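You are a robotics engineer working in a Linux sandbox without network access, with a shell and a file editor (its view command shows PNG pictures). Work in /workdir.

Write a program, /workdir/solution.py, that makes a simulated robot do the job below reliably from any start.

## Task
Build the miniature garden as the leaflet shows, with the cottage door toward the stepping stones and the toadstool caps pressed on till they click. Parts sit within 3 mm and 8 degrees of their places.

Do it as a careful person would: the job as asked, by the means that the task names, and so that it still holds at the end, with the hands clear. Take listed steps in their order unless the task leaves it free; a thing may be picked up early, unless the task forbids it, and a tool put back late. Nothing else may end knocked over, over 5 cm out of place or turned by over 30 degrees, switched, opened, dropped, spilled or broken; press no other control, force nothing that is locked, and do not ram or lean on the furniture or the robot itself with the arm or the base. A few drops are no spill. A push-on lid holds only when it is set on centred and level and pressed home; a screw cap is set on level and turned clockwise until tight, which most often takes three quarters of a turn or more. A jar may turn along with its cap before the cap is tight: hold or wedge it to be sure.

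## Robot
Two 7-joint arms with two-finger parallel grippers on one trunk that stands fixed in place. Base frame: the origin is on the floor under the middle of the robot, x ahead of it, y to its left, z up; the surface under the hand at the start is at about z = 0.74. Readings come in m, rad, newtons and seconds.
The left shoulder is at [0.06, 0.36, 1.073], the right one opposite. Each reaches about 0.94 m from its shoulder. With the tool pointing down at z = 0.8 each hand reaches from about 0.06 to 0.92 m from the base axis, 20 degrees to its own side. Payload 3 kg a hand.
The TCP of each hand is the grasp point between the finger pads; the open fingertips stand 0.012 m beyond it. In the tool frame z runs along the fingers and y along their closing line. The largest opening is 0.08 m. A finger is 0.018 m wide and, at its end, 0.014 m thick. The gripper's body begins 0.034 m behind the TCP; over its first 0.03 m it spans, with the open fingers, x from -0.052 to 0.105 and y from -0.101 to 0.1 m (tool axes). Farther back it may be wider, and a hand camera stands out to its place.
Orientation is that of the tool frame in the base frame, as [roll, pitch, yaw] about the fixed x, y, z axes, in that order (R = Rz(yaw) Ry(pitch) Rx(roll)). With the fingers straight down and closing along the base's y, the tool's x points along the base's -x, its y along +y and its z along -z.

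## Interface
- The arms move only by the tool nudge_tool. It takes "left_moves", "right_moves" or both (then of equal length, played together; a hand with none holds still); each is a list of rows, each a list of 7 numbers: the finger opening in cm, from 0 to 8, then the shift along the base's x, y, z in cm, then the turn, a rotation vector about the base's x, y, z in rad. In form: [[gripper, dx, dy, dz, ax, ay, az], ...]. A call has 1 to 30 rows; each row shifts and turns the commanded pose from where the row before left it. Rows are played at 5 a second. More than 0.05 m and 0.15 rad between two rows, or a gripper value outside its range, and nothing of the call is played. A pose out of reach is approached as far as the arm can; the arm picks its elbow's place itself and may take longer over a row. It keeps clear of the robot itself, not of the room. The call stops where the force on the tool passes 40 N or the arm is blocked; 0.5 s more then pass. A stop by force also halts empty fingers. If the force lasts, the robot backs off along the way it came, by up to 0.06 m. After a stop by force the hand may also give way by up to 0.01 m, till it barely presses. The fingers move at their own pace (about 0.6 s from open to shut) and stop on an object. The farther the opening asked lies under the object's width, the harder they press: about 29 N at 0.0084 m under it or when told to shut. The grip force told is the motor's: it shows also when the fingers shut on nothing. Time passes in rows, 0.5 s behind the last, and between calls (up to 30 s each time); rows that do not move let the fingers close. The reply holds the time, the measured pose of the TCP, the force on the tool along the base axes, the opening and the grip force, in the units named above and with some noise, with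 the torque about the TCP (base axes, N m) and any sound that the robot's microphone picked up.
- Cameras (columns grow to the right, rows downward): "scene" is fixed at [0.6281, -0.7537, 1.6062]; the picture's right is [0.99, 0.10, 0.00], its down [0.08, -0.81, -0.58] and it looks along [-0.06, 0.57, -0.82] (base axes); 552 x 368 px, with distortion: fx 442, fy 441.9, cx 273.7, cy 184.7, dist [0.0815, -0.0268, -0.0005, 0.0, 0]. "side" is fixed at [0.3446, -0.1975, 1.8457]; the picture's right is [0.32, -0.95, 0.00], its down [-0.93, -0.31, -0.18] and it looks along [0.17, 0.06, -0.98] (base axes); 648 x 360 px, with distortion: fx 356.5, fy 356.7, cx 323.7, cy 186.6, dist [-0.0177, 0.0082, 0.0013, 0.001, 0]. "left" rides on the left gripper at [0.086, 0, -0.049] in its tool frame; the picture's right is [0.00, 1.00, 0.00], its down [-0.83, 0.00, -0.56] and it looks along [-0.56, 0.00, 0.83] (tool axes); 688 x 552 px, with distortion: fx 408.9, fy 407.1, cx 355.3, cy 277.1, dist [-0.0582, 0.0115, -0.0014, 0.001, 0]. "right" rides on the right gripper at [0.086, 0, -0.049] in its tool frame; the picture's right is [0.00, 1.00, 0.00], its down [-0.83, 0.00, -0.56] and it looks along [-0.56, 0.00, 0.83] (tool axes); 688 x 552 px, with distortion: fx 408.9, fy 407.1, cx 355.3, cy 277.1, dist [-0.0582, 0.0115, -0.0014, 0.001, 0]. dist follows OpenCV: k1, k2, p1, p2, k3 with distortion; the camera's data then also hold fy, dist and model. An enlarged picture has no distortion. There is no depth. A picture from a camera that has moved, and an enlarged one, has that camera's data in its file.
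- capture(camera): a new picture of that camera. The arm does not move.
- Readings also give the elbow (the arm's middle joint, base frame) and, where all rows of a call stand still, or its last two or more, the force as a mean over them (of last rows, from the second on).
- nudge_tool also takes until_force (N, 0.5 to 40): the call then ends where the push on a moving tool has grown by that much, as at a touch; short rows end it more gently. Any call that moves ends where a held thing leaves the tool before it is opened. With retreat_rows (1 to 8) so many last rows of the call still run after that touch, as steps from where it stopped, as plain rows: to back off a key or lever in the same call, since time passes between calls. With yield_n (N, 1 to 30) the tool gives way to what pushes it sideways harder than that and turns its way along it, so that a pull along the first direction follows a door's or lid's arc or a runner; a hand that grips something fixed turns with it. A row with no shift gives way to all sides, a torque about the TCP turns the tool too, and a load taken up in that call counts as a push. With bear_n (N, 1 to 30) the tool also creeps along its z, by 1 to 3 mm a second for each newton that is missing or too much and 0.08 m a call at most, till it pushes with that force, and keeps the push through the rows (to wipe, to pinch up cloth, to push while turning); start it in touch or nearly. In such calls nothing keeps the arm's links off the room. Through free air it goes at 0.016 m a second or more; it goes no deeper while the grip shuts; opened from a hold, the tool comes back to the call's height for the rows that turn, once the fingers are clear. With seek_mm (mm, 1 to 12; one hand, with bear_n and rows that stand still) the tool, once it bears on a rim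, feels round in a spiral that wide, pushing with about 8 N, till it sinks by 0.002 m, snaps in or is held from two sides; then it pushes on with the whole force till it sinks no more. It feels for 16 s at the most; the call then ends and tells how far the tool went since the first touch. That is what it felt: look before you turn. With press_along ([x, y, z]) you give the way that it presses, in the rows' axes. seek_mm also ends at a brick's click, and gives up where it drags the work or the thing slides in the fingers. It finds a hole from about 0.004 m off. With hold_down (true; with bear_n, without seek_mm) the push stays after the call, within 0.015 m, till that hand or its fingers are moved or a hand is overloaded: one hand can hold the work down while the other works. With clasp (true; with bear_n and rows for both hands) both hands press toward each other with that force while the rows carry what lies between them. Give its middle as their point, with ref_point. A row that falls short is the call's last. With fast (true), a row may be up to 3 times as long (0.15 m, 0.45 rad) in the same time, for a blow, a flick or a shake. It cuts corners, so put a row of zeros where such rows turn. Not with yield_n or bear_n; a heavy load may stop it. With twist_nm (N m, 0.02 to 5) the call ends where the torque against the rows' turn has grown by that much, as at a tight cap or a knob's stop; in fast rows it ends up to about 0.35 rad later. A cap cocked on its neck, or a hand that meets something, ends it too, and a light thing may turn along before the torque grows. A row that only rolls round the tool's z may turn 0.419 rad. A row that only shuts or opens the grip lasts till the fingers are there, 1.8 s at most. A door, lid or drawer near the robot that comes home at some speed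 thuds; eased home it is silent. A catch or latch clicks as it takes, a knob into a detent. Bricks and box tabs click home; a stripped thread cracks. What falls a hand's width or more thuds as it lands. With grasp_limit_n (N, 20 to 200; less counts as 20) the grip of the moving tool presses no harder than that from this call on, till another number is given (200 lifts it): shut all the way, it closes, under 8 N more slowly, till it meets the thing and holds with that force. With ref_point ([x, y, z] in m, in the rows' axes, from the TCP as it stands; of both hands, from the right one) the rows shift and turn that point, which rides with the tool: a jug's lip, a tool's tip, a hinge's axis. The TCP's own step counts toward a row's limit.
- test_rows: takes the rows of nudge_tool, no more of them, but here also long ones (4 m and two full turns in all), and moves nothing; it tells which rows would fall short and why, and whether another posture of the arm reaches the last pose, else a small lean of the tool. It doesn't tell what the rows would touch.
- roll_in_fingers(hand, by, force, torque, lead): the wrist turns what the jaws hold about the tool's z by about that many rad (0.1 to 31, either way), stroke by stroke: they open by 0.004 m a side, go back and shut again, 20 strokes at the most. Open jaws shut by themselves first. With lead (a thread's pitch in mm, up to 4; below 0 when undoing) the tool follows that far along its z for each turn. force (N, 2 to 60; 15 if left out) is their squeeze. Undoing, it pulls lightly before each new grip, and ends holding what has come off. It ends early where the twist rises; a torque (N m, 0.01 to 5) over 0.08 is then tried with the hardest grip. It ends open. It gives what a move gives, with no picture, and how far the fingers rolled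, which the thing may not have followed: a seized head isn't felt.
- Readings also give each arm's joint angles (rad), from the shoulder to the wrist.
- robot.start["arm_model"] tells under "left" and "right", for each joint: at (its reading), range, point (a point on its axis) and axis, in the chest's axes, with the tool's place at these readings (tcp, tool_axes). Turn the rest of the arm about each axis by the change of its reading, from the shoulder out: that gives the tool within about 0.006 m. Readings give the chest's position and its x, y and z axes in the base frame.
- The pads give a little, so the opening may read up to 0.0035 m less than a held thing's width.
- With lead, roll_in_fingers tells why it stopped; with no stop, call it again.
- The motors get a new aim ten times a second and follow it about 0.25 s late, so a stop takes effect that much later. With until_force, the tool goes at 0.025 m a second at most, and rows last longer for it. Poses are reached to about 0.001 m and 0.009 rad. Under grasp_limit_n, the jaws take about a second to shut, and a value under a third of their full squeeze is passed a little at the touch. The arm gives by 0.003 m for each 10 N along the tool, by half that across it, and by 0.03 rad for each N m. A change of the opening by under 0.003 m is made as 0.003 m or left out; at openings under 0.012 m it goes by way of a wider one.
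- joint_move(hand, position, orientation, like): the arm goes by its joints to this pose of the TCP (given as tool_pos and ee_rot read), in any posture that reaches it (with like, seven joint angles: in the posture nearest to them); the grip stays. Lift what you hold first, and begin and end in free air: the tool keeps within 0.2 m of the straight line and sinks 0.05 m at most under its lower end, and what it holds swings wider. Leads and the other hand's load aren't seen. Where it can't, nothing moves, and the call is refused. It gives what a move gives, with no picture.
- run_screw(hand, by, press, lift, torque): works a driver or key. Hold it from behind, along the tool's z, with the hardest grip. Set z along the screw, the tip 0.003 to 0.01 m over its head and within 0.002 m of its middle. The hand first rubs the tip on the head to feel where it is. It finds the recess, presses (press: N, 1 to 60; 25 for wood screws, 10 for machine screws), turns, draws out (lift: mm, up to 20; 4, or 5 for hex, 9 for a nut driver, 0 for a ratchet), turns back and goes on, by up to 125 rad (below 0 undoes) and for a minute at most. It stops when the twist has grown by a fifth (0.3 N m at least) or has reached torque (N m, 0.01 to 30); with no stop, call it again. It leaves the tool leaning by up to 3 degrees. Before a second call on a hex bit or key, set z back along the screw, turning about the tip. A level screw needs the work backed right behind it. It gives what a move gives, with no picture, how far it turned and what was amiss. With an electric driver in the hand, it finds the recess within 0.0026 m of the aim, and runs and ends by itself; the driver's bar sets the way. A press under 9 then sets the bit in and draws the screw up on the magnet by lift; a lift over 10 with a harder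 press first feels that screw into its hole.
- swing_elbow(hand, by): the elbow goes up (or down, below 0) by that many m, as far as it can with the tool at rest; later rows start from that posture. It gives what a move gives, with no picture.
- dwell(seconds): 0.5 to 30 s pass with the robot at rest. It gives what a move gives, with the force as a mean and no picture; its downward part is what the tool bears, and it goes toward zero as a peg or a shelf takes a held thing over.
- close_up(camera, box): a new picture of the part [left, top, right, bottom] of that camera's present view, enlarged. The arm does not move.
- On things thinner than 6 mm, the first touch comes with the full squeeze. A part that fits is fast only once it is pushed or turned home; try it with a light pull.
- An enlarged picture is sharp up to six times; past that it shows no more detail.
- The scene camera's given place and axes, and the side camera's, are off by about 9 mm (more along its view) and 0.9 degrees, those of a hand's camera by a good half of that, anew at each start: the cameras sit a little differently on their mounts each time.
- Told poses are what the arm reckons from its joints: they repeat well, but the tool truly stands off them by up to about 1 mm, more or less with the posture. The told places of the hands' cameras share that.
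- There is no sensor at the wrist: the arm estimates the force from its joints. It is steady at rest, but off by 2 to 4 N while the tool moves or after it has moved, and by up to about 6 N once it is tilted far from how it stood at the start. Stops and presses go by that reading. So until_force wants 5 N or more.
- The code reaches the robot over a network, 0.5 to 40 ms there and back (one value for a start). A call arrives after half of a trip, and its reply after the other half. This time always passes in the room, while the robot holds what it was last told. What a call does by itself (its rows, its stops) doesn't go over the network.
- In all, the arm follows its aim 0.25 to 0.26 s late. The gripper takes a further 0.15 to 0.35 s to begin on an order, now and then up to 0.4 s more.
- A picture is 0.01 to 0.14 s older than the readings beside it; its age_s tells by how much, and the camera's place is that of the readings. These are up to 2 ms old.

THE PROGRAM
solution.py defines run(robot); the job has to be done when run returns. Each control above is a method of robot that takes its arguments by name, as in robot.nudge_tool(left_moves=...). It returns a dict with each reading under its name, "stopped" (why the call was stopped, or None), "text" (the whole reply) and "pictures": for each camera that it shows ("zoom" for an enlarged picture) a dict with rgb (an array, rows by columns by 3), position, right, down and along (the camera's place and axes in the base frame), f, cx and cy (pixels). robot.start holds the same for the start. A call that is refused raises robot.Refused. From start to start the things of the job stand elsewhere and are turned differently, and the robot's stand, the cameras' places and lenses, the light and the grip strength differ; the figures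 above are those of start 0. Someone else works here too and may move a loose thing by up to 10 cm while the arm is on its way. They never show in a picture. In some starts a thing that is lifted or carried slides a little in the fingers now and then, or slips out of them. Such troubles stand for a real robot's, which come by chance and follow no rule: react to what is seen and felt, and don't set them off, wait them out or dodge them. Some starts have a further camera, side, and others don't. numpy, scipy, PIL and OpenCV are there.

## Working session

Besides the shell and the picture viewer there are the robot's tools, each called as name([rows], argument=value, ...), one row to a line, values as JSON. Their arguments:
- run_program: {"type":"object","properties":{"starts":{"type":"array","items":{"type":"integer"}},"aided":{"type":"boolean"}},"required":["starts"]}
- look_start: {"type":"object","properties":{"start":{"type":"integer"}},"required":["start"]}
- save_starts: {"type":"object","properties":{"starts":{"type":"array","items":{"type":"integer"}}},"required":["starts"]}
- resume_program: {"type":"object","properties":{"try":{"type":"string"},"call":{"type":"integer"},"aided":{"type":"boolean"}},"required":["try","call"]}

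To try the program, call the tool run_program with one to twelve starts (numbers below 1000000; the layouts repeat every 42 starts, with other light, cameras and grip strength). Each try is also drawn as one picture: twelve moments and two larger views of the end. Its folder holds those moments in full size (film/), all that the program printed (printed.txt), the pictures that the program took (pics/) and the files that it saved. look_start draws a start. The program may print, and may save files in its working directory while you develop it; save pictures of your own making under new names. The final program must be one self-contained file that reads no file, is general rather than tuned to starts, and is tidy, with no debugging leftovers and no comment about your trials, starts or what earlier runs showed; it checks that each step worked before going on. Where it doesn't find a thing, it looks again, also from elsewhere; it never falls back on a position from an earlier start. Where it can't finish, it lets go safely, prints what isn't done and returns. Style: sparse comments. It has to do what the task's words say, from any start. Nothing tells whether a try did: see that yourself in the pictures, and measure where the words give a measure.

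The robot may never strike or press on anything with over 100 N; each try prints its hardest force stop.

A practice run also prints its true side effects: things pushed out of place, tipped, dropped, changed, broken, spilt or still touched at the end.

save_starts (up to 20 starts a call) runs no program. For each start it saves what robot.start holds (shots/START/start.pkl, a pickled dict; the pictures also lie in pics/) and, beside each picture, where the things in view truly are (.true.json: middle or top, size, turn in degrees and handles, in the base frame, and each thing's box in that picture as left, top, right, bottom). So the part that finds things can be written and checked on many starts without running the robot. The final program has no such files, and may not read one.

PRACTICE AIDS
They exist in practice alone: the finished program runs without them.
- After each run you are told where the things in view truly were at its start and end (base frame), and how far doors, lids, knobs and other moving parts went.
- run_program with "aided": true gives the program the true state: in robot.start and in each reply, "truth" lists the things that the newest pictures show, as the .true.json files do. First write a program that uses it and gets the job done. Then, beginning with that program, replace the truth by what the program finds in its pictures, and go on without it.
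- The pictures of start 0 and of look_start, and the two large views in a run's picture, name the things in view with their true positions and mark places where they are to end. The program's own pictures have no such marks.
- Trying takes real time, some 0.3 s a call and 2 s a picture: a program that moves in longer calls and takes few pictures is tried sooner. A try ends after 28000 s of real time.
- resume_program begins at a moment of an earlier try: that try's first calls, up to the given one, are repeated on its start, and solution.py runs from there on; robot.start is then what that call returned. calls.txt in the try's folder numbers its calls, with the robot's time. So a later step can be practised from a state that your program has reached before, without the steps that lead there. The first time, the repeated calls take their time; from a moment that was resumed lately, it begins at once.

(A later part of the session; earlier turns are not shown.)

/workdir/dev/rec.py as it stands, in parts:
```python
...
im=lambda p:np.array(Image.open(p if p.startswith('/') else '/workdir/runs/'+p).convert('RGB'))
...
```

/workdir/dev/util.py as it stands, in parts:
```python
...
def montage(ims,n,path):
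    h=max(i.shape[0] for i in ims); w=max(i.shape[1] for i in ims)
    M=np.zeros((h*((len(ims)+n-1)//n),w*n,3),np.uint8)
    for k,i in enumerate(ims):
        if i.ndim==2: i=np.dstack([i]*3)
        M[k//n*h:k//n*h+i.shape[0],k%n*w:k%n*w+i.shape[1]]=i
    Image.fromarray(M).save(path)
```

```bash
cd /workdir && sed -n 290,530p src/h_job.py; cat dev/shim.py dev/x_drop.py dev/build.py
```

```text
            raise Mishap(f"the {kind.name} needs another grasp")
        arm.enter(shifted(tool, way[0]), grasp.opening)
        arm.glide(tool, step=4, until_force=8)
        arm.set_grip(0)
        note("grip", arm.opening, grasp.width, arm.force, arm.tool[:3, 3] - tool[:3, 3])
        world.parts.remove(part)
        if arm.opening < 1.5 if grasp.way else abs(arm.opening + 1 - grasp.width) > 2.5:
            arm.set_grip(grasp.opening)
            raise Mishap(f"the {kind.name} was not gripped well", part.middle())
        arm.part, arm.grasp, arm.held, arm.attitude = part, grasp, inv(arm.tool) @ part.T, part.T[:3, :3]
        arm.held[1, 3] -= carry(arm.held, kind.weight)[1] * bool(grasp.way)
        arm.glide(*arm.trail[::-1], step=6)
        arm.trail = arm.trail[:1]

    def deliver(self, arm, step):
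        """Puts the held part in its place; if it cannot get there as it is held, in the other hand or on the table."""
        if arm.grasp.way:
            return self.set_down(arm, arm.attitude)
        if not arm.find_load():
            return self.set_down(arm)
        room, hold = self.world.room(leeway=1), (inv(arm.held), arm.grasp.release)
        cost, goal = self.seating(arm, room, step, *hold)
        if arm.part.sure and np.isfinite(cost):
            return self.insert(arm, step, goal)
        if self.staging(arm, room, arm.part.kind, *hold)[0] > 10:
            cost, goal, grasp = passing(room, arm.chain, self.other(arm).chain, arm.part.kind, *hold)
            if np.isfinite(cost):
                return self.hand_over(arm, goal, grasp)
        return self.set_down(arm)

    def hand_over(self, giver, meeting, grasp):
        taker, part, planned = self.other(giver), giver.part, giver.held
        note("hand over", meeting[:3, 3], grasp.family, (meeting @ inv(planned))[:3, 2], (meeting @ grasp.tool)[:3, 2])
        self.travel(giver, meeting @ inv(planned))
        if giver.find_load() and norm(giver.held[:3, 3] - planned[:3, 3]) > 4:
            raise Mishap(f"the {part.kind.name} has shifted in the hand")
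        tool = giver.tool @ giver.held @ grasp.tool
        self.travel(taker, tool @ pose(-UP * 70), grasp.opening, alone=False)
        taker.enter(tool)
        taker.set_grip(0)
        note("taken", taker.opening, grasp.width, taker.force, taker.joints, giver.joints)
        if abs(taker.opening + 1 - grasp.width) > 2.5:
            taker.set_grip(grasp.opening)
            raise Mishap(f"the {part.kind.name} was not taken over")
        giver.set_grip(giver.grasp.release)
        taker.part, taker.grasp, taker.held, taker.trail = part, grasp, inv(grasp.tool), []
        giver.part, giver.trail = None, []
        giver.glide(giver.aim @ pose(-UP * 70), step=6)

    def lower(self, arm, goal, entry, beyond):
        """Lets the held part down on the goal till it bears; returns how far it stays above it."""
        tool = goal @ inv(arm.held)
        arm.trail = [*arm.trail[:1], shifted(tool, UP * (entry + 10))]
        arm.glide(arm.trail[-1], shifted(tool, UP * (entry + 2.5)), step=8)
        note("hover", (arm.tool @ arm.held)[:3, 3] - goal[:3, 3], arm.force)
        arm.bear(shifted(tool, -UP * beyond), 10)
        note("down", (arm.tool @ arm.held)[:3, 3] - goal[:3, 3], arm.force, arm.heard)
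        return (arm.tool @ arm.held)[2, 3] - goal[2, 3]

    def let_go(self, arm):
        arm.line(arm.tool, grip=0)
        arm.set_grip(arm.grasp.release)
        arm.part, arm.trail = None, [standoff(arm.aim, RISE), shifted(arm.aim, UP * 25)]
        arm.glide(*arm.trail[::-1], step=6)
        arm.trail = arm.trail[:1]

    def set_down(self, arm, attitude=np.eye(3)):
        """Leaves the held part on a free place of the table, and looks how it came to stand."""
        kind = arm.part.kind
        cost, goal = self.staging(arm, self.world.room(), kind, inv(arm.held), arm.grasp.release, attitude)
        if np.isinf(cost):
            raise Mishap(f"there is no place to set the {kind.name} down")
        note("stage", cost, goal[:3, 3], deg(tilt_of(goal)))
        self.travel(arm, standoff(goal @ inv(arm.held), 25))
        self.lower(arm, goal, 24, 3)
        self.let_go(arm)
        self.look_round(carry(goal, kind.shape.middle))

    def sight(self, arm, step, planned):
        """The goal for the held part as it shows from the standoff, turned like the planned one."""
        world, (kind, _, on) = self.world, STEPS[step]
        if on is None:
            seen = world.refit_base([arm.look()], (0.8, 0.8, 0.3, 1e-4, 1e-4, 0.004), planned[:3, 3])
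        else:
            support = world.built(on)
            seen = world.refit(support, [arm.look(support.around(4))], support.kind.play(np.eye(4), 0.7)) > 0.5
        if not seen and not self.inspected:
            raise Mishap(f"the {kind.name}'s seat is not where it was", world.base[:3, 3])
        if not arm.find_load():
            raise Mishap(f"the {kind.name} is not seen in the hand")
        goal = world.seat(step)
        yaw = yaw_of(planned) - yaw_of(goal)
        return goal @ pose(yaw=yaw - wrap(yaw, kind.period) if kind.keyed else yaw)

    def insert(self, arm, step, goal):
        part, kind = arm.part, arm.part.kind
        self.travel(arm, standoff(goal @ inv(arm.held), kind.entry + 10))
        arm.heard = ""
        for aside in ((0, 0), (0, 0), (1.5, 0), (-1.5, 0), (0, 1.5), (0, -1.5)):
            goal = self.sight(arm, step, goal)
            tool = goal @ inv(arm.held)
            moved = norm(standoff(tool, kind.entry + 10)[:3, 3] - arm.aim[:3, 3]) > 25 or norm(turn_of(tool @ inv(arm.aim))) > 0.2
            if moved or np.isinf(prices(self.world.room(leeway=1.5), arm.chain, [tool], arm.grasp.release, kind.entry + 10)[0]):
                raise Mishap(f"the {kind.name} has shifted in the hand")
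            if self.lower(arm, shifted(goal, (*aside, 0)), kind.entry, 5) < 3.5:
                break
            arm.glide(*arm.trail[::-1], step=6)
        else:
            self.set_down(arm)
            raise Mishap(f"the {kind.name} does not go in")
        if kind is CAP and "snap" not in arm.heard:
            arm.bear(shifted(tool, -UP * 8), 25, 1)
            note("press", (arm.tool @ arm.held)[:3, 3] - goal[:3, 3], arm.force, arm.heard)
        part.T, part.step = goal, step
        self.world.parts.append(part)
        self.let_go(arm)
        self.verify(part, [arm.look(part.around(6))])
        if kind is CAP and "snap" not in arm.heard:
            self.press_home(arm, part)

    def verify(self, part, views):
        """Counts a built part as loose again if these views and closer ones show it askew, or if it turns up elsewhere."""
        world, put, place = self.world, part.T, part.middle()
        spin = 0.03 if part.kind.period else 1e-4
        if world.refit(part, views, (0.8, 0.8, 0.5, 0.015, 0.015, spin)) > 0.6 and world.in_place(part):
            return
        part.T, views = put, list(self.watch(self.nearer_arm(place), place, ((170, 50, 0), (170, -50, 0))))
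        world.refit_base(views, (1, 1, 0.3, 1e-4, 1e-4, 0.005), put[:3, 3])
        put, fits = part.T, []
        for spread in ((1.5, 1.5, 3, 0.02, 0.02, spin), (1, 1, 1, 0.08, 0.08, 2 * spin)):
            fits.append((world.refit(part, views, spread), part.T))
            part.T = put
        share, part.T = max(fits, key=lambda result: result[0])
        if share > 0.55 and not world.in_place(part):
            part.step = None
            raise Mishap(f"the {part.kind.name} does not sit well")
        if share <= 0.55:
            part.T, loose = put, len(world.loose(part.kind))
            self.look_round(place, [part.kind])
            if len(world.loose(part.kind)) > loose:
                world.parts.remove(part)
                raise Mishap(f"the {part.kind.name} has left its place")

    def inspect(self):
        """Looks the garden over from three sides and checks each part that carries no other."""
        world = self.world
        middle = carry(world.base, UP * 40)
        views = list(self.watch(self.nearer_arm(middle), middle, ((250, 0, 0), (250, 90, 0), (250, -90, 0))))
        self.follow_base(views)
        for step in TOPMOST:
            with contextlib.suppress(Mishap):
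                self.verify(world.built(step), views)

    def press_home(self, arm, cap):
        """Presses on a cap with the shut fingers till it clicks."""
        crown = carry(cap.T, UP * CAP.shape.high[2])
        tools = [pose(crown + UP * 12, hand_rot(yaw)) for yaw in rad(np.arange(0, 360, 15))]
        cost = prices(self.world.room(cap), arm.chain, tools, 0, 10) + [0.1 * norm(turn_of(T @ inv(arm.aim))) for T in tools]
        if np.isfinite(cost.min()):
            tool = tools[cost.argmin()]
            self.travel(arm, standoff(tool, 0), 0)
            arm.glide(shifted(tool, UP * 4))
            arm.bear(shifted(tool, -UP * 11), 32, 1)
            note("pressed", arm.tool[:3, 3] - tool[:3, 3], arm.force, arm.heard)
            arm.glide(arm.trail[0], step=6)
        if "snap" not in arm.heard:
            print("A toadstool cap was pressed on, but no click was heard.")

    def withdraw(self):
        """Brings the hands into free air; returns the place where one has lost its part, or None."""
        lost = None
        for arm in self.arms:
            if arm.part is not None:
                arm.set_grip(0)
                if arm.opening < 1.5:
                    arm.part, lost = None, arm.tool[:3, 3]
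            if arm.trail and norm(arm.aim[:3, 3] - arm.trail[0][:3, 3]) > 10:
                arm.line(*arm.trail[::-1], step=6)
            arm.trail = arm.trail[:1]
        return lost

    def carry_out(self, step):
        mishap, self.inspected = None, False
        for _ in range(16):
            if self.world.built(step):
                return
            try:
                if mishap is not None:
                    where = next((place for place in (self.withdraw(), mishap.where) if place is not None), None)
                    mishap = None
                    if where is not None:
                        self.look_round(where)
                self.deliver(next((arm for arm in self.arms if arm.part), None) or self.fetch(step), step)
            except Mishap as error:
                print(f"Step {step + 1}: {error}.")
                note("MISHAP", error)
                mishap = error
        if not self.world.built(step):
            raise Mishap(f"the {STEPS[step][0].name} could not be put in")

    def leave(self):
        """Sets down whatever is still held, and takes the hands away."""
        self.withdraw()
        for arm in self.arms:
            with contextlib.suppress(Mishap):
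                if arm.part is not None:
                    self.set_down(arm)
            if arm.part is not None:
                arm.line(shifted(arm.aim, UP * (self.world.table - arm.aim[2, 3])), step=5, until_force=8)
                with contextlib.suppress(Mishap):
                    self.let_go(arm)
        for arm in self.arms:
            with contextlib.suppress(Mishap):
                self.travel(arm, arm.rest, None, 0 if self.world.parts else 130, False)

    def undone(self):
        return [kind.name for step, (kind, _, _) in enumerate(STEPS) if not self.world.built(step)]

    def build(self):
        try:
            self.survey()
            for _ in range(3):
                for step in range(len(STEPS)):
                    note("STEP", step, STEPS[step][0].name)
                    self.carry_out(step)
                self.inspect()
                if not self.undone():
                    break
        except Mishap as error:
            print(f"Stopped: {error}.")
        self.leave()
        print("Not done: " + ", ".join(self.undone()) if self.undone() else "The garden is built.")


def run(robot):
    Job(robot).build()


# ---------------------------------------------------------------- development only
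import time as _time, pickle as _pickle, traceback as _tb
np.set_printoptions(precision=2, suppress=True, linewidth=200)
_LOG, _N, _F = [], [0], []


def note(*words, views=(), part=None, edges=None, world=None):
    if not _F:
        _F.append(open("notes.txt", "w"))
    print(_N[0], *[round(float(w), 2) if isinstance(w, (float, np.floating)) else w for w in words], file=_F[0], flush=True)
    if world is not None:
        _pickle.dump({**vars(world), "parts": [(p.kind.name, p.T, p.step) for p in world.parts]}, open("world.pkl", "wb"))
    for v in views[-1:]:
        fn, T = (part[0].edges, part[1]) if part else edges
        im = v.rgb.copy()
        pts = carry(T, fn(carry(inv(T), v.eye))[0])
        for q in v.project(pts[v.unhidden(pts)]):
            cv2.circle(im, (int(np.clip(q[0], -99, 999) * 8), int(np.clip(q[1], -99, 999) * 8)), 7, (255, 0, 255), -1, cv2.LINE_AA, 3)
        cv2.imwrite("dbg_%03d_%s.jpg" % (_N[0], str(words[0])), im[::-1, ::-1, ::-1])


class _Rec:
    def __init__(self, robot):
        self._r, self.start, self.Refused = robot, robot.start, robot.Refused

    def __getattr__(self, name):
        def call(**k):
            _N[0] += 1
            r = getattr(self._r, name)(**k)
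            _LOG.append((name, k, {**r, "pictures": {c: {**p, "rgb": None} for c, p in r.get("pictures", {}).items()}}))
            return r
        return call


def _verdict(rec):
    th = rec.capture(camera="scene")["truth"]
    th = th["things"] if isinstance(th, dict) else th
    P = lambda t: pose((t["centre"][0] * 1000, t["centre"][1] * 1000, t["foot_top_z"][0] * 1000), yaw=rad(t["yaw"]))
    base, bad, worst = [P(t) for t in th if t["name"] == "garden base"][0], [], np.zeros(3)
    for kind, seat, _ in STEPS:
        c = [(inv(base @ pose(seat)) @ P(t), t["tilt"]) for t in th if t["name"] == kind.name]
        if not c:
            bad.append(kind.name + " unseen")
            continue
        o, tilt = min(c, key=lambda o: norm(o[0][:3, 3]))
        e = np.array([norm(o[:2, 3]), abs(o[2, 3]), max(tilt, abs(deg(wrap(yaw_of(o), kind.period))) if kind.keyed else 0)])
        if (e > (3, 3, 8)).any():
            bad.append(f"{kind.name} {e.round()}")
        else:
            worst = np.maximum(worst, e)
    print("VERDICT", bad[:3] or "ok", len(bad), worst)


_run = run


def run(robot):
    t = _time.time()
    try:
        rec = _Rec(robot)
        _run(rec)
        if "truth" in robot.start:
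            _verdict(rec)
    except Exception:
        print(_tb.format_exc()[-700:])
    finally:
        print("real time", round(_time.time() - t), "cpu", round(_time.process_time()))
        _pickle.dump((robot.start, _LOG), open("log.pkl", "wb"))

# forced drops, to exercise the recovery
_play, _dropped, _drng = Arm.play, set(), [None]


def _dropping(self, poses, grip=None, **options):
    if _drng[0] is None:
        _drng[0] = np.random.default_rng(int(abs(self.robot.start["pictures"]["scene"]["position"][0]) * 1e4) + SEED)
    if self.part is not None and len(poses) > 8 and not options and not self.trail and _STEP[0] not in _dropped:
        _dropped.add(_STEP[0])
        if _drng[0].random() < (0.9 if self.part.kind in (CAP, FENCE, ROOF) else 0.3):
            k = int(_drng[0].integers(0, len(poses) - 5))
            _play(self, poses[:k]) if k else None
            z = self.tool[2, 3]
            here = self.aim
            tipped = shifted(here, UP * 35) @ pose(rot=turn((0, _drng[0].uniform(0.7, 1.2), 0)))
            if _drng[0].random() < PTIP and k > 2 and (np.array(_JOB[0].world.room().judge(self.chain, self.chain.between(here, tipped, 20, 0.2), 60, self.load())).min(1) > (12, 12, 0.1)).all():
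                self.line(tipped)
                _play(self, [self.aim] * 4, min(self.opening + 30, 80))
            else:
                _play(self, poses[k:k + 4], min(self.opening + 14, 80))
            _play(self, [self.aim] * 5, 0)
            th = self.robot.capture(camera="scene")["truth"]
            th = th["things"] if isinstance(th, dict) else th
            note("DROP", self.part.kind.name, self.tool[:3, 3], z, [(np.array(t["centre"]) * 1000, t["tilt"]) for t in th if t["name"] == self.part.kind.name])
            return "the held thing left the tool"
    return _play(self, poses, grip, **options)


Arm.play = _dropping
_STEP, _carry = [0], Job.carry_out


def _carry_out(self, step):
    _STEP[0], _JOB[0] = step, self
    return _carry(self, step)


Job.carry_out = _carry_out
SEED, PDROP, PTIP, _JOB = 1, 0.5, 0.7, [None]
import sys,glob,re,ast
src=''.join(open(f).read() for f in sorted(glob.glob('/workdir/src/*.py')))
if 'final' in sys.argv:
    lines=src.split('\n'); drop=set()
    for n in ast.walk(ast.parse(src)):
        if isinstance(n,ast.Expr) and isinstance(n.value,ast.Call) and getattr(n.value.func,'id','')=='note': drop|=set(range(n.lineno-1,n.end_lineno))
    src='\n'.join(l for i,l in enumerate(lines) if i not in drop)
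else:
    src+=open('/workdir/dev/shim.py').read()
    for f in sys.argv[1:]: src+=open(f).read()
compile(src,'solution.py','exec')
open('/workdir/solution.py','w').write(src); print(len(src.split('\n')),'lines')
```

```bash
cd /workdir && python3 dev/build.py && cat runs/015_start15/printed.txt | head -60; grep -n "" runs/015_start15/notes.txt | sed -n 1,140p | cut -c1-200
```

```text
2054 lines
Step 1: the left arm was stopped: the held thing left the tool.
Step 2: the left arm was stopped: the held thing left the tool.
Step 2: the cottage does not go in.
Step 2: the left arm was stopped: stopped in row 7 (left hand): the held thing left the tool; the commanded pose is now the measured one.
Step 2: the cottage does not go in.
Step 2: the cottage does not go in.
Step 2: the left arm was stopped: fell short.
Step 2: the left arm was stopped: stopped in row 7 (left hand): the held thing left the tool; the commanded pose is now the measured one.
Step 3: the lower fir tier does not go in.
Step 3: the lower fir tier does not go in.
Step 4: the left arm was stopped: the held thing left the tool.
Step 4: the cottage roof does not go in.
Step 4: the cottage roof does not go in.
Step 4: the cottage roof does not go in.
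Step 4: the cottage roof does not go in.
Step 4: the cottage roof does not go in.
Step 4: the cottage roof does not go in.
Step 4: the cottage roof does not go in.
Step 4: the cottage roof does not go in.
Step 4: the cottage roof does not go in.
Step 4: the cottage roof does not go in.
Step 4: the cottage roof does not go in.
Step 4: the cottage roof does not go in.
Step 4: the cottage roof does not go in.
Step 4: the cottage roof does not go in.
Step 4: the cottage roof does not go in.
Stopped: the cottage roof could not be put in.
Not done: cottage roof, fir top, chimney, lamp post, footbridge, picket fence, picket fence, toadstool stem, toadstool stem, toadstool cap, toadstool cap
VERDICT ['fir trunk [25.  0. 68.]', 'lower fir tier [16. 24. 20.]', 'cottage roof [188.  55.   1.]'] 13 [0.37 0.   0.  ]
real time 4297 cpu 597
1:9 leaflet [ 816. -185.  740.] 0.0 0.32
2:9 leaflet [ 180. -800.  740.] -12.0 0.0
3:9 lawn [597.  16. 740.] 100.0 0.72
4:19 lawn [ 501. -545.  740.] 96.0 0.22
5:19 lawn [ 756. -647.  740.] 96.0 0.21
6:19 lawn [600.  16. 740.] 100.0 0.79
7:19 lawn [597.  16. 740.] 100.0 0.72
8:19 lawn [597.  16. 740.] 100.0 0.79
9:19 lawn [597.  22. 740.] 100.0 0.52
10:19 lawn [597.  19. 740.] 100.0 0.61
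11:19 lawn [591.  22. 740.] 100.0 0.57
12:19 lawn [591.  22. 740.] 100.0 0.73
13:19 calibrated right 8 [593.6   19.49 739.75] 99.52 [-0.81 -2.71 -3.26] [2.83 5.18 4.75] 0.98
14:28 leaflet [ 810. -182.  740.] 0.0 0.33
15:28 leaflet [816. 688. 740.] -2.0 0.23
16:28 lawn [591.  25. 740.] 100.0 0.63
17:38 lawn [585. 220. 740.] 98.0 0.28
18:38 lawn [717. 511. 740.] 104.0 0.21
19:38 lawn [600.  25. 740.] 98.0 0.7
20:38 lawn [591.  25. 740.] 98.0 0.63
21:38 lawn [597.  22. 740.] 98.0 0.7
22:38 lawn [597.  22. 740.] 96.0 0.52
23:38 lawn [597.  16. 740.] 98.0 0.41
24:38 lawn [588.  25. 740.] 96.0 0.43
25:38 lawn [591.  16. 740.] 96.0 0.45
26:38 calibrated left 9 [594.29  20.85 740.66] 99.56 [  2.67  -2.56 -19.75] [ -6.69  -4.66 -10.44] 0.94
27:38 leaflet [ 810. -179.  740.] -1.0 0.38
28:38 leaflet [816. 697. 740.] 0.0 0.24
29:38 sighting toadstool cap [ 745.84 -163.75  739.95] -5.0 0.0 1.53
30:38 sighting toadstool cap [ 499.5  -272.08  739.91] 5.0 0.0 1.46
31:38 sighting cottage roof [855.6  348.3  739.35] 65.7 0.0 1.63
32:38 sighting lower fir tier [590.27 294.56 739.8 ] 12.93 0.0 1.75
33:38 sighting fir top [699.63 210.44 739.86] 5.24 0.0 1.57
34:38 sighting footbridge [ 870.4  -246.58  739.75] 35.74 0.0 1.36
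35:38 sighting fir trunk [537.83 207.28 739.59] -5.0 0.0 1.6
36:38 sighting picket fence [750.89  21.96 739.5 ] 0.99 0.0 1.39
37:38 sighting picket fence [604.78 588.13 740.13] 86.44 0.0 0.7
38:38 sighting picket fence [604.78 588.13 740.13] 86.44 0.0 0.7
39:38 sighting picket fence [395.23   0.72 739.84] 59.49 0.0 1.12
40:38 doubtful picket fence [750.89  21.96 739.5 ] 0.0 1.39
41:38 doubtful picket fence [395.23   0.72 739.84] 0.0 1.12
42:38 sighting cottage [421.58 348.43 740.02] 174.32 0.0 1.45
43:38 sighting lamp post [558.12 564.62 739.99] -5.31 0.0 0.83
44:38 sighting lamp post [626.67 664.98 740.14] -3.31 0.0 0.76
45:38 sighting lamp post [554.08 548.67 740.02] 1.45 0.0 0.87
46:38 sighting lamp post [723.97 325.46 739.21] 78.27 0.0 1.49
47:38 sighting toadstool stem [ 574.85 -375.09  739.69] -0.0 0.0 1.4
48:38 sighting toadstool stem [ 680.61 -300.12  739.6 ] -0.0 0.0 1.46
49:38 sighting chimney [605.09 604.67 739.99] -11.72 0.0 0.9
50:38 sighting chimney [609.99 560.89 739.92] 8.54 0.0 0.98
51:38 sighting chimney [613.16 604.17 740.03] 1.15 0.0 0.89
52:38 sighting chimney [545.7  624.92 739.96] 2.34 0.0 0.77
53:38 sighting chimney [609.99 560.89 739.92] 8.54 0.0 0.98
54:38 sighting chimney [624.56 602.91 740.05] 3.98 0.0 0.84
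55:38 sighting chimney [552.67 543.82 739.98] 81.31 0.0 0.79
56:38 sighting chimney [553.84 572.54 739.95] -6.47 0.0 0.83
57:38 sighting chimney [611.07 661.44 740.02] 11.33 0.0 0.74
58:38 sighting chimney [615.78 559.14 740.01] 1.21 0.0 0.93
59:38 sighting chimney [630.03 564.38 740.05] 2.35 0.0 0.86
60:38 sighting chimney [522.95 634.17 740.  ] 4.68 0.0 1.0
61:38 sighting chimney [522.63 637.09 740.  ] 4.89 0.0 0.98
62:38 sighting chimney [362.96 155.13 739.93] 42.29 0.0 1.29
63:38 surveyed 1010.0 [(array([813.96,  30.93, 739.49]), np.float64(-0.5966555551874474)), (array([816.07, 907.48, 740.01]), np.float64(-0.0772980925282957))] 14 [10, 1290, 525, 1994, 65, 505, 878, 26
64:38 STEP 0 fir trunk
65:38 chosen 0.01 ('left', array([537.83, 207.28, 739.59]), (8, 41, 0, 0, 0))
66:40 refit fir trunk [537.84 207.73 739.44] [ 0.    0.46 -0.15] [-0.  0. -0.] 0.96
67:43 grip 7.3 8 [0.8 2.3 0.2] [-0.03 -0.99  0.61]
68:46 held [ 4.16 -0.6  -5.01] [ 0.24  0.33 -0.08] tilt 0.49 0.92
69:49 DROP fir trunk [549.31  89.74 848.54] 856.64 [(array([382., 237., 747.]), 91)]
70:49 MISHAP the left arm was stopped: the held thing left the tool
71:56 lawn [594.  19. 740.] 100.0 0.78
72:56 base [-0.08  0.11 -0.15] -0.02 0.89
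73:56 sighting fir trunk [544.68   8.28 757.01] 5.0 0.0 0.73
74:56 sighting fir trunk [544.68   8.28 757.01] 5.0 0.0 0.73
75:56 sighting fir trunk [544.63   8.34 757.02] -5.0 0.0 0.73
76:74 lawn [ 603. -650.  740.] -5.0 0.23
77:74 lawn [ 789. -710.  740.] -150.0 0.22
78:74 lawn [594.  19. 740.] 100.0 0.81
79:74 base [-0.14  0.03  0.37] 0.01 0.88
80:74 sighting fir trunk [397.82 267.18 748.42] 24.31 91.42 1.58
81:74 chosen 2.51 ('right', array([397.82, 267.18, 748.42]), (8, 41, 80, 0, 0))
82:77 refit fir trunk [397.55 267.31 747.55] [-0.27  0.14 -0.86] [-0.46  0.27  0.11] 0.85
83:80 grip 6.8 8 [-1.2 -0.4 -0.6] [ 0.68 -0.74  0.62]
84:82 held [-0.65 -0.75 -0.38] [ 0.1  -1.28  0.06] tilt 92.82 0.88
85:83 swing [-0.59  1.19  0.83  1.7   0.48  1.25  0.84] [0.08 0.93 0.02 1.63 1.13 1.65 0.53]
86:86 base [ 0.41 -0.1  -0.08] -0.03 0.83
87:87 held [-0.23 -0.15  0.09] [ 0.02 -0.12  0.11] tilt 0.23 0.91
88:88 hover [ 0.07 -1.07 10.19] [ 1.3  1.2 -1.1]
89:89 stopped stopped in row 8 (right hand): the force on the tool changed by as much as was asked; the commanded pose now lies on the row's line, as far along as the tool got [-0.2 -0.1  2.4] 6.8
90:89 down [ 0.08 -0.43 -1.37] [-0.2 -0.1  2.4] 
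91:93 refit fir trunk [564.86 -81.33 749.71] [-0.15 -0.7  -0.43] [0.17 0.12 0.  ] 0.93
92:93 STEP 1 cottage
93:96 door colour [-0.13 -0.02  0.47]
94:96 chosen 2.11 ('left', array([421.41, 348.36, 739.85]), (40, 41, 10, 0, 270))
95:98 refit cottage [422.19 348.9  739.78] [ 0.79  0.54 -0.07] [-0.   -0.    0.12] 0.97
96:101 grip 39.6 40 [ 3.1  2.3 -2. ] [0.19 0.71 0.42]
97:104 held [1.59 1.19 9.77] [ 0.13 -0.17  0.02] tilt 0.15 0.91
98:108 DROP cottage [487.11 180.44 853.64] 854.84 [(array([476., 249., 766.]), 0)]
99:108 MISHAP the left arm was stopped: the held thing left the tool
100:115 lawn [594.  19. 740.] 100.0 0.6
101:115 lawn [591.  19. 740.] 100.0 0.46
102:115 lawn [591.  22. 740.] 100.0 0.59
103:115 sighting cottage [476.05 249.5  739.44] 156.58 0.0 1.64
104:117 door colour [-0.09 -0.07 -0.22]
105:117 chosen 0.49 ('left', array([475.96, 249.26, 739.37]), (40, 30, 0, 0, 270))
106:119 refit cottage [476.57 249.48 739.54] [0.61 0.23 0.16] [-0.   -0.   -0.05] 0.97
107:122 grip 39.6 40 [1.4 3.4 0.6] [ 0.04 -0.44 -0.09]
108:124 held [ 4.65  0.09 -5.28] [0.2  0.59 0.01] tilt 0.61 0.88
109:126 base [ 0.08  0.18 -0.23] -0.1 0.71
110:127 held [ 0.    0.01 -0.01] [-0.02 -0.02 -0.02] tilt 0.07 0.89
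111:128 hover [-0.23 -0.19 12.36] [2.2 2.3 4.1]
112:129 stopped stopped in row 4 (left hand): the force on the tool changed by as much as was asked; the commanded pose now lies on the row's line, as far along as the tool got [1.7 2.2 0.7] 39.6
113:129 down [ 0.07 -0.5  12.24] [1.7 2.2 0.7] 
114:131 base [-0.24 -0.06  0.03] 0.0 0.71
115:132 held [-0.01 -0.02 -0.01] [ 0.03 -0.03  0.03] tilt 0.58 0.89
116:133 hover [ 0.22  0.48 12.5 ] [1.2 4.6 6.9]
117:134 stopped stopped in row 4 (left hand): the force on the tool changed by as much as was asked; the commanded pose now lies on the row's line, as far along as the tool got [ 3.   2.3 -0.3] 39.6
118:134 down [ 0.83  0.03 12.46] [ 3.   2.3 -0.3] 
119:136 base [ 0.12 -0.02 -0.17] -0.02 0.69
120:137 held [-0.07  0.01 -0.04] [ 0.02 -0.13 -0.02] tilt 0.25 0.9
121:138 hover [-0.36 -0.45 12.4 ] [-0.2  4.9  6.9]
122:139 stopped stopped in row 4 (left hand): the force on the tool changed by as much as was asked; the commanded pose now lies on the row's line, as far along as the tool got [1.9 3.8 1.9] 39.6
123:139 down [-0.36 -0.55 12.5 ] [1.9 3.8 1.9] 
124:141 base [-0.22 -0.03  0.19] 0.04 0.67
125:142 held [-0.34 -0.04 -0.09] [ 0.06 -0.72  0.01] tilt 0.55 0.93
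126:143 hover [-0.37 -0.12 12.42] [1.1 2.1 3.9]
127:144 stopped stopped in row 4 (left hand): the force on the tool changed by as much as was asked; the commanded pose now lies on the row's line, as far along as the tool got [ 1.2  1.  -0.1] 39.6
128:144 down [ 0.18 -0.59 12.41] [ 1.2  1.  -0.1] 
129:146 base [0.3  0.07 0.03] 0.02 0.71
130:147 held [-0.07 -0.04 -0.06] [ 0.08 -0.11 -0.01] tilt 0.26 0.95
131:148 hover [-0.95  1.11 10.11] [ 2.7  1.9 -0.3]
132:149 stopped stopped in row 7 (left hand): the force on the tool changed by as much as was asked; the commanded pose now lies on the row's line, as far along as the tool got [3.  1.7 0.3] 39.6
133:149 down [-0.75  0.75  4.7 ] [3.  1.7 0.3] 
134:151 base [-0.1  -0.11 -0.22] -0.03 0.69
135:152 held [ 0.   -0.02  0.  ] [ 0.01 -0.01  0.03] tilt 1.15 0.96
136:153 hover [ 0.03 -0.44 12.49] [0.1 2.5 7. ]
137:154 stopped stopped in row 4 (left hand): the force on the tool changed by as much as was asked; the commanded pose now lies on the row's line, as far along as the tool got [1.9 1.  0.8] 39.6
138:154 down [ 0.26 -0.58 12.37] [1.9 1.  0.8] 
139:155 stage 0.05 [ 450. -110.  740.] 0.0
140:157 hover [-0.95  1.04 26.1 ] [2.8 1.5 0.1]
```

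```bash
cd /workdir && cat dev/replay.py dev/rec.py; grep -h "calibrated" runs/01[2-5]_*/notes.txt | cut -c1-150; ls runs/015_start15 | head -30
```

```text
# offline replay of a recorded survey
from rec import *
src(globals(),'a b c d e f g h')
import sys,time
def load_world(run):
    d=pickle.load(open(f'/workdir/runs/{run}/world.pkl','rb')); w=World(); K={k.name:k for k in KINDS}
    w.__dict__.update(d); w.parts=[Part(K[n],T) for n,T,s in d['parts']]
    if not isinstance(w.clutter,list): w.clutter=[]
    if w.mat.shape!=Ground.XY.shape[:2]: w.mat=np.pad(w.mat,((0,0),(0,Ground.XY.shape[1]-w.mat.shape[1])))
    return w
def job_of(run):
    st,L=load_run(run)
    class R: start=st
    j=Job(R); j.world=load_world(run)
    for a in j.arms: a.aim=a.tool=a.rest
    return j
def resurvey(run,verbose=False):
    st,L=load_run(run); V={'right':[],'left':[]}
    for n,a,r in L:
        if n=='capture' and len(V[a['camera']])<9: V[a['camera']].append(r['pictures'][a['camera']])
        if len(V['left'])==9: break
    class R: start=st
    j=Job(R)
    def mk(arm,p):
        v=View(p); v.tool=v.told@inv(LENS); v.blockers=[(fingers_shape(80,5),v.tool)]; return v
    j.overlook=lambda arm,*a: [mk(arm,V[arm.side].pop(0)) for _ in range(4)]
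    j.watch=lambda arm,*a: [mk(arm,V[arm.side].pop(0))] if V[arm.side] else []
    j.survey(); return j
if __name__=='__main__':
    for run in sys.argv[1:]:
        def note(*w,**k):
            if w[0] in('calibrated','leaflet'): print(*[round(float(x),2) if isinstance(x,(float,np.floating)) else x for x in w],end=' | ')
        t=time.time(); j=resurvey(run); w=j.world; s=int(run.split('start')[1])
        miss=[(t_['name'],t_['centre'][:2]) for t_ in truth(s) if any(t_['name']==k.name for k in KINDS) and not any(p.kind.name==t_['name'] and norm(p.T[:2,3]-np.array(t_['centre'][:2])*1000)<4 for p in w.parts)]
        print('\n  =>',run,len(w.parts),miss,[len(c) for c in w.clutter],round(time.time()-t))
        pickle.dump({**vars(w),"parts":[(p.kind.name,p.T,p.step) for p in w.parts]},open(f'/workdir/runs/{run}/world.pkl','wb'))
def cached(run):
    V,d=pickle.load(open(f'/workdir/runs/{run}/sv.pkl','rb')); w=World(); w.__dict__.update(d); views=[]
    for rgb,valid,f,c,told,T in V:
        v=View.__new__(View); v.rgb,v.valid,v.f,v.centre,v.told,v.T=rgb,valid,f,c,told,T; v.size=np.array(rgb.shape[1::-1]); v.blockers=[(fingers_shape(80,1.0),told@inv(LENS))]; views.append(v)
    return w,views
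def true_parts(s):
    K={k.name:k for k in KINDS}
    return [Part(K[t['name']],pose((*np.array(t['centre'][:2])*1000,740),yaw=rad(t['yaw']))) for t in truth(s) if t['name'] in K]
import re
def mounts(run):
    out={}; base0=None
    for l in open(f'/workdir/runs/{run}/notes.txt'):
        if ' calibrated ' in l:
            side=l.split()[2]; v=[np.array(x.split(),float) for x in re.findall(r'\[([^\]]*)\]',l)]
            off=np.r_[0,0,740-v[0][2]] if base0 is None else base0-v[0]
            if base0 is None: base0=v[0]+off
            out[side]=(pose(v[1],turn(v[2]/1000)),off)
    return out
def views_of(run,calls,L=None):
    L=L or load_run(run)[1]; M=mounts(run); V=[]
    for n in calls:
        name,k,r=L[n-1]
        if name in('capture','close_up') and k['camera'] in M:
            v=View(pic(L,n),*M[k['camera']]); v.tool=v.told@inv(LENS); v.blockers=[(fingers_shape(next(x[2][k['camera']+'_opening'] for x in L[:n][::-1] if k['camera']+'_opening' in x[2])*1000,1.0),v.tool)]; V.append(v)
    return V
def world_at(run,step):
    w=load_world(run)
    for s in range(step):
        p=w.loose(STEPS[s][0])[0]; p.T=w.seat(s); p.step=s
    w.parts.remove(w.loose(STEPS[step][0])[-1]); return w
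def draw(v,kind,T,pad=50,scale=3):
    c=v.project(carry(T,kind.shape.middle)); r=kind.shape.radius*v.f/norm(T[:3,3]-v.eye)*1.6
    k=150/r; M=np.array([[k,0,150-k*c[0]],[0,k,150-k*c[1]]]); i=cv2.warpAffine(v.rgb,M,(300,300),flags=cv2.INTER_CUBIC)
    for q in v.project(carry(T,kind.edges(carry(inv(T),v.eye))[0]))[::2]: cv2.circle(i,tuple((q*k+M[:,2]).round().astype(int).tolist()),1,(255,0,255),-1)
    return i[::-1,::-1]
import pickle,glob,os,numpy as np,cv2
from PIL import Image
from util import montage,truth,start
class Lazy(dict):
    def __getitem__(s,k):
        if k=='rgb': return np.array(Image.open(dict.__getitem__(s,'path')).convert('RGB'))
        return dict.__getitem__(s,k)
def load_run(d):
    d=d if d.startswith('/') else '/workdir/runs/'+d
    st,L=pickle.load(open(d+'/log.pkl','rb'))
    files=[f for f in sorted(glob.glob(d+'/pics/*.png'),key=lambda f:int(os.path.basename(f).split('_')[0])) if not os.path.basename(f).startswith('000')]
    k=0
    for n,a,r in L:
        for c in list(r['pictures']):
            assert files[k].endswith(c+'.png'),(files[k],c)
            r['pictures'][c]=Lazy(r['pictures'][c],path=files[k]); k+=1
    return st,L
def pic(L,n): return list(L[n-1][2]['pictures'].values())[0]
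im=lambda p:np.array(Image.open(p if p.startswith('/') else '/workdir/runs/'+p).convert('RGB'))
def src(g,names='a b c d e f g'):
    for n in names.split():
        for f in sorted(glob.glob(f'/workdir/src/{n}_*.py')): exec(compile(open(f).read(),f,'exec'),g)
    g.setdefault('note',lambda *a,**k:None); np.set_printoptions(precision=2,suppress=True,linewidth=200)
19 calibrated right 7 [563.51 -77.53 740.25] -172.34 [-0.29  1.9  -1.18] [-1.91  0.05 -7.18] 0.98
38 calibrated left 7 [564.09 -77.55 740.62] -172.18 [ 1.84 -0.46 -6.32] [ 1.4 -9.   5. ] 0.98
19 calibrated right 8 [ 518.07 -122.4   740.32] -7.74 [ 4.51 -3.19 -2.4 ] [ 1.14 -2.19  2.69] 0.98
38 calibrated left 7 [ 517.56 -123.24  739.19] -7.81 [2.59 0.68 2.19] [-5.48  1.91 -4.17] 0.94
19 calibrated right 7 [673.24  10.14 739.69] -171.3 [ 1.2  -0.53 15.48] [-5.74 -3.4  -4.72] 0.97
38 calibrated left 7 [673.76  10.68 740.66] -171.35 [-0.88 -2.23  0.5 ] [-5.27 -2.92  5.68] 0.97
19 calibrated right 7 [605.54  21.02 740.38] -89.93 [ 0.06  0.39 -2.53] [-6.23  1.39 -6.59] 0.97
38 calibrated left 7 [604.04  20.47 740.33] -89.92 [-3.34 -1.28 -4.75] [0.95 4.16 3.  ] 0.98
19 calibrated right 7 [593.58  19.42 740.05] 99.54 [-0.92 -2.92 -3.67] [2.4  5.71 4.84] 0.97
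38 calibrated left 4 [594.99  20.99 740.03] 99.46 [  3.16  -3.04 -19.04] [-9.32 -5.95 -9.  ] 0.99
19 calibrated right 7 [535.25  16.85 740.62] -169.63 [-1.87  8.38  2.08] [-0.34 -2.08  4.05] 0.98
38 calibrated left 7 [535.43  16.43 740.51] -169.52 [-4.29 -8.35  9.59] [0.02 7.28 5.81] 0.97
19 calibrated right 8 [537.63 -70.55 740.05] -84.93 [-1.56  5.74 -6.22] [ 4.28  2.21 -2.1 ] 0.98
38 calibrated left 7 [538.46 -69.85 740.88] -84.89 [ 0.8   2.6  -2.65] [-0.93  9.48  5.13] 0.98
19 calibrated right 8 [ 542.55 -127.69  740.16] -95.29 [-1.64  1.13 -5.29] [ 7.39 -2.65 -5.16] 0.98
38 calibrated left 7 [ 542.5  -126.83  740.53] -95.33 [3.94 3.05 1.89] [-6.74 -0.07 -5.73] 0.96
19 calibrated right 7 [517.82 -80.12 740.82] -2.28 [ 3.23  2.36 -0.49] [-2.57 -3.85  4.7 ] 0.93
40 calibrated left 7 [517.58 -80.51 741.29] -2.2 [ 3.97  4.91 -2.18] [10.44 -0.79 -0.56] 0.96
19 calibrated right 7 [655.63 -80.04 739.67] -89.99 [-5.71  3.35 -8.61] [-9.75 17.57  5.41] 0.95
38 calibrated left 7 [654.48 -79.15 740.64] -89.9 [3.52 2.81 8.56] [-2.44  7.71 -2.56] 0.92
19 calibrated right 7 [649.3  -92.97 739.83] -167.24 [ 5.66  1.32 -4.92] [-6.27 -9.39 -5.34] 0.98
38 calibrated left 7 [648.37 -93.87 740.83] -167.13 [ 3.43 -0.35 -2.69] [ 2.62  4.64 -7.09] 0.99
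19 calibrated right 7 [558.67 -55.17 740.14] 155.1 [-4.23 -6.49  5.17] [-7.99 12.07  5.65] 0.98
38 calibrated left 7 [557.96 -55.24 740.84] 155.02 [-0.79  3.23  1.72] [-5.88  7.91 -3.47] 0.98
19 calibrated right 9 [ 518.07 -122.49  740.07] -7.77 [ 4.33 -3.26 -2.29] [ 1.21 -2.01  3.07] 0.98
38 calibrated left 7 [ 517.5  -123.13  739.89] -7.82 [2.89 1.07 1.52] [-4.89  1.45 -4.04] 0.98
19 calibrated right 7 [535.49  17.12 739.55] -169.4 [-2.09  7.18  3.15] [-3.89 -1.07  0.07] 0.84
38 calibrated left 9 [535.57  16.67 740.35] -169.44 [-4.44 -8.41  9.73] [-0.06  8.65  4.57] 0.94
19 calibrated right 9 [ 542.67 -127.76  739.77] -95.26 [-1.59  0.5  -4.9 ] [ 5.44 -2.75 -5.7 ] 0.98
38 calibrated left 7 [ 542.48 -126.71  740.26] -95.3 [3.71 3.21 2.07] [-5.3   0.98 -5.79] 0.96
19 calibrated right 9 [558.68 -55.25 740.34] 155.13 [-4.36 -6.38  4.94] [-7.8  12.37  5.21] 0.98
38 calibrated left 7 [557.88 -55.22 740.87] 154.99 [-0.79  3.14  1.74] [-6.    8.18 -3.02] 0.98
19 calibrated right 7 [673.31  10.13 739.55] -171.3 [ 1.09 -0.69 15.67] [-6.16 -2.84 -4.48] 0.96
38 calibrated left 9 [673.81  10.68 740.98] -171.29 [-0.31 -1.83  0.15] [-4.21 -4.7   4.27] 0.96
19 calibrated right 8 [427.51 -51.88 740.07] 36.4 [ 1.04 -2.28 -2.69] [-3.31 -0.9   2.89] 0.98
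38 calibrated left 8 [426.43 -50.66 740.43] 36.41 [ 0.   -0.29  8.92] [-1.09 -0.81  7.61] 0.93
19 calibrated right 9 [ 660.98 -160.27  739.92] -173.7 [ 1.22 -4.07 -8.08] [-8.07  2.81 -7.02] 0.97
38 calibrated left 7 [ 659.62 -160.46  740.43] -173.6 [-3.53 -1.37  1.05] [ 6.61  8.66 -5.77] 0.95
19 calibrated right 9 [517.81 -80.21 740.88] -2.16 [ 2.67  2.67 -0.62] [-1.88 -1.53  3.71] 0.94
40 calibrated left 7 [517.74 -80.47 740.38] -2.22 [ 4.36  3.57 -1.33] [ 7.2  -1.67 -0.7 ] 0.95
19 calibrated right 9 [655.42 -80.08 738.93] -90.01 [-5.87  3.77 -8.09] [-8.07 17.51  5.66] 0.93
38 calibrated left 7 [654.43 -79.21 740.57] -89.94 [3.69 3.19 8.58] [-1.36  7.29 -2.03] 0.89
19 calibrated right 9 [558.56 -55.16 740.29] 155.05 [-4.12 -6.26  4.92] [-6.76 11.47  6.26] 0.98
38 calibrated left 7 [557.93 -55.18 741.08] 155.02 [-0.59  3.39  1.52] [-5.42  7.58 -3.65] 0.98
19 calibrated right 8 [427.25 -51.57 740.37] 36.36 [ 1.44 -1.47 -2.94] [-0.34 -1.96  3.76] 0.97
38 calibrated left 8 [426.46 -50.99 740.69] 36.3 [ 0.36 -0.03  8.63] [-1.1  -2.11  9.55] 0.94
21 calibrated right 8 [605.63  20.89 740.27] -89.87 [-0.44 -0.03 -2.39] [-7.1   2.74 -7.19] 0.95
40 calibrated left 9 [603.89  20.61 740.37] -89.97 [-3.6  -1.31 -4.92] [1.22 4.7  3.78] 0.97
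19 calibrated right 8 [593.6   19.49 739.75] 99.52 [-0.81 -2.71 -3.26] [2.83 5.18 4.75] 0.98
38 calibrated left 9 [594.29  20.85 740.66] 99.56 [  2.67  -2.56 -19.75] [ -6.69  -4.66 -10.44] 0.94
19 calibrated right 9 [537.74 -70.57 740.07] -84.89 [-1.66  5.64 -6.25] [ 3.38  2.37 -2.88] 0.98
38 calibrated left 7 [538.26 -69.76 741.13] -84.86 [ 0.46  3.21 -2.91] [ 1.06 10.32  4.61] 0.98
19 calibrated right 9 [ 660.79 -160.32  740.11] -173.66 [ 1.41 -3.92 -8.24] [-7.56  2.45 -7.84] 0.98
38 calibrated left 7 [ 659.8  -160.51  740.33] -173.65 [-3.25 -2.03  1.25] [ 4.73  7.7  -5.93] 0.95
19 calibrated right 9 [655.36 -80.05 738.92] -90.01 [-5.6   3.48 -7.97] [-8.75 16.97  5.34] 0.93
38 calibrated left 7 [654.44 -79.27 740.63] -89.97 [3.33 2.6  8.36] [-3.19  7.56 -1.3 ] 0.93
calls.txt
dbg_040_refit.jpg
dbg_046_held.jpg
dbg_056_base.jpg
dbg_074_base.jpg
dbg_077_refit.jpg
dbg_082_held.jpg
dbg_086_base.jpg
dbg_087_held.jpg
dbg_093_refit.jpg
dbg_098_refit.jpg
dbg_1004_refit.jpg
dbg_1010_held.jpg
dbg_1012_refit.jpg
dbg_1013_held.jpg
dbg_1017_refit.jpg
dbg_1018_held.jpg
dbg_1022_refit.jpg
dbg_1023_held.jpg
dbg_1027_refit.jpg
dbg_1028_held.jpg
dbg_1032_refit.jpg
dbg_1033_held.jpg
dbg_1037_refit.jpg
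dbg_1038_held.jpg
dbg_104_held.jpg
dbg_1055_refit.jpg
dbg_1061_held.jpg
dbg_1063_refit.jpg
dbg_1064_held.jpg
```

```bash
cd /workdir/dev && for r in 015_start15 012_start15 014_start12 012_start16; do echo $r; grep " held " ../runs/$r/notes.txt | awk '{print}' | head -14 | cut -c1-100; done; python3 - <<'E'
from rec import *
r='015_start15/'
ims=[im(r+f) for f in ('dbg_046_held.jpg','dbg_104_held.jpg','dbg_124_held.jpg','dbg_127_held.jpg','dbg_082_held.jpg','dbg_126_base.jpg')]
montage(ims,3,'/tmp/m.png')
E
```

```text
015_start15
46 held [ 4.16 -0.6  -5.01] [ 0.24  0.33 -0.08] tilt 0.49 0.92
49 MISHAP the left arm was stopped: the held thing left the tool
82 held [-0.65 -0.75 -0.38] [ 0.1  -1.28  0.06] tilt 92.82 0.88
87 held [-0.23 -0.15  0.09] [ 0.02 -0.12  0.11] tilt 0.23 0.91
104 held [1.59 1.19 9.77] [ 0.13 -0.17  0.02] tilt 0.15 0.91
108 MISHAP the left arm was stopped: the held thing left the tool
124 held [ 4.65  0.09 -5.28] [0.2  0.59 0.01] tilt 0.61 0.88
127 held [ 0.    0.01 -0.01] [-0.02 -0.02 -0.02] tilt 0.07 0.89
132 held [-0.01 -0.02 -0.01] [ 0.03 -0.03  0.03] tilt 0.58 0.89
137 held [-0.07  0.01 -0.04] [ 0.02 -0.13 -0.02] tilt 0.25 0.9
142 held [-0.34 -0.04 -0.09] [ 0.06 -0.72  0.01] tilt 0.55 0.93
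147 held [-0.07 -0.04 -0.06] [ 0.08 -0.11 -0.01] tilt 0.26 0.95
152 held [ 0.   -0.02  0.  ] [ 0.01 -0.01  0.03] tilt 1.15 0.96
177 held [ 1.45  0.45 -1.1 ] [-0.93  4.05 -0.98] tilt 4.16 0.73
012_start15
81 held [0.05 1.06 0.1 ] [-0.83  0.67 -0.02] tilt 1.15 0.66
82 held [ 1.44  1.03 -0.29] [ 0.03  7.3  -0.05] tilt 7.33 0.74
85 held [ 0.2  -0.03 -0.43] [ 0.05 -0.18 -0.  ] tilt 0.17 0.69
86 held [ 3.13  0.27 -5.22] [ 0.44 -7.95 -0.06] tilt 7.76 0.93
91 held [ 0.85 -0.02 -0.32] [0.06 0.77 0.  ] tilt 7.09 0.93
96 held [ 1.5   0.11 -0.29] [-0.13  1.67  0.01] tilt 5.17 0.92
101 held [ 0.44 -0.17 -0.21] [ 0.17  0.52 -0.01] tilt 4.64 0.93
106 held [ 1.04  0.04 -0.25] [-0.04  1.15  0.02] tilt 3.44 0.93
111 held [ 0.97  0.07 -0.26] [-0.09  1.16  0.03] tilt 2.4 0.93
115 held [ 0.74  0.02 -0.24] [-0.02  0.92  0.  ] tilt 1.91 0.93
118 held [-0.   -0.02  0.01] [ 0.03 -0.   -0.01] tilt 0.04 0.92
123 held [ 0.24 -0.1  -0.21] [ 0.11  0.35 -0.01] tilt 0.8 0.91
128 held [ 0.41  0.05 -0.29] [-0.06  0.44  0.02] tilt 0.97 0.91
133 held [ 0.46 -0.09 -0.27] [ 0.12  0.61 -0.  ] tilt 1.21 0.92
014_start12
45 held [-0.55 -0.03 -0.26] [0.02 0.05 0.  ] tilt 0.12 0.95
48 held [ 0.06  0.   -0.06] [0.01 0.02 0.02] tilt 0.13 0.95
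88 held [ 0.21  0.12 -0.13] [0.06 0.46 0.1 ] tilt 0.46 0.87
89 stopped stopped in row 9 (left hand): the held thing left the tool; the commanded pose is now the
89 MISHAP the left arm was stopped: stopped in row 9 (left hand): the held thing left the tool; the 
114 held [ 0.17  0.36 -0.24] [ 0.08  0.32 -0.08] tilt 0.36 0.94
137 held [-0.14  0.87 -0.4 ] [ 0.11  0.   -0.  ] tilt 0.08 0.95
140 held [ 0.25 -0.   -0.01] [-0.04  0.43  0.05] tilt 0.25 0.94
155 held [-0.8  -0.62  0.08] [0.23 0.08 0.96] tilt 0.44 0.79
159 MISHAP the left arm was stopped: the held thing left the tool
174 held [-0.32 -0.03  0.37] [-0.09  0.02 -0.12] tilt 0.05 0.78
178 held [-0.13  0.    0.15] [-0.03  0.06  0.03] tilt 0.21 0.8
193 held [ 0.06  0.36 -0.08] [-0.03  0.    0.03] tilt 0.14 0.94
197 MISHAP the left arm was stopped: the held thing left the tool
012_start16
45 held [-0.22 -0.11 -0.21] [ 0.02 -0.58  0.  ] tilt 0.64 0.94
48 held [ 0.07 -0.05 -0.11] [ 0.06 -0.16 -0.  ] tilt 0.09 0.91
63 held [-0.26  0.21  0.14] [-0.08 -0.32  0.11] tilt 0.36 0.94
66 held [-0.09  0.03  0.02] [-0.02 -0.07  0.05] tilt 0.04 0.95
79 held [ 0.33 -0.3   0.29] [-0.08  1.28  0.28] tilt 1.32 0.79
83 held [-0.27  0.03  0.17] [-0.13 -0.67 -0.78] tilt 0.77 0.74
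96 held [-0.73  0.15 -0.31] [-0.   -0.43 -0.12] tilt 0.43 0.92
100 held [-0.1   0.03  0.03] [ 0.02 -0.1   0.01] tilt 0.16 0.92
113 held [-0.53 -0.04  0.35] [-0.18  0.48  0.07] tilt 0.49 0.87
117 held [-0.14  0.08 -0.01] [-0.06 -0.23  0.01] tilt 0.19 0.92
130 held [ 0.65 -0.58 -1.23] [ 0.24 -0.68 -0.14] tilt 0.75 0.89
134 held [ 0.28 -0.01 -0.18] [ 0.01 -0.27  0.08] tilt 0.55 0.91
147 held [-0.77 -0.04  0.29] [ 0.33 -0.09 -0.01] tilt 0.35 0.91
150 held [-0.16 -0.05  0.1 ] [ 0.08 -0.03  0.02] tilt 0.4 0.91
```

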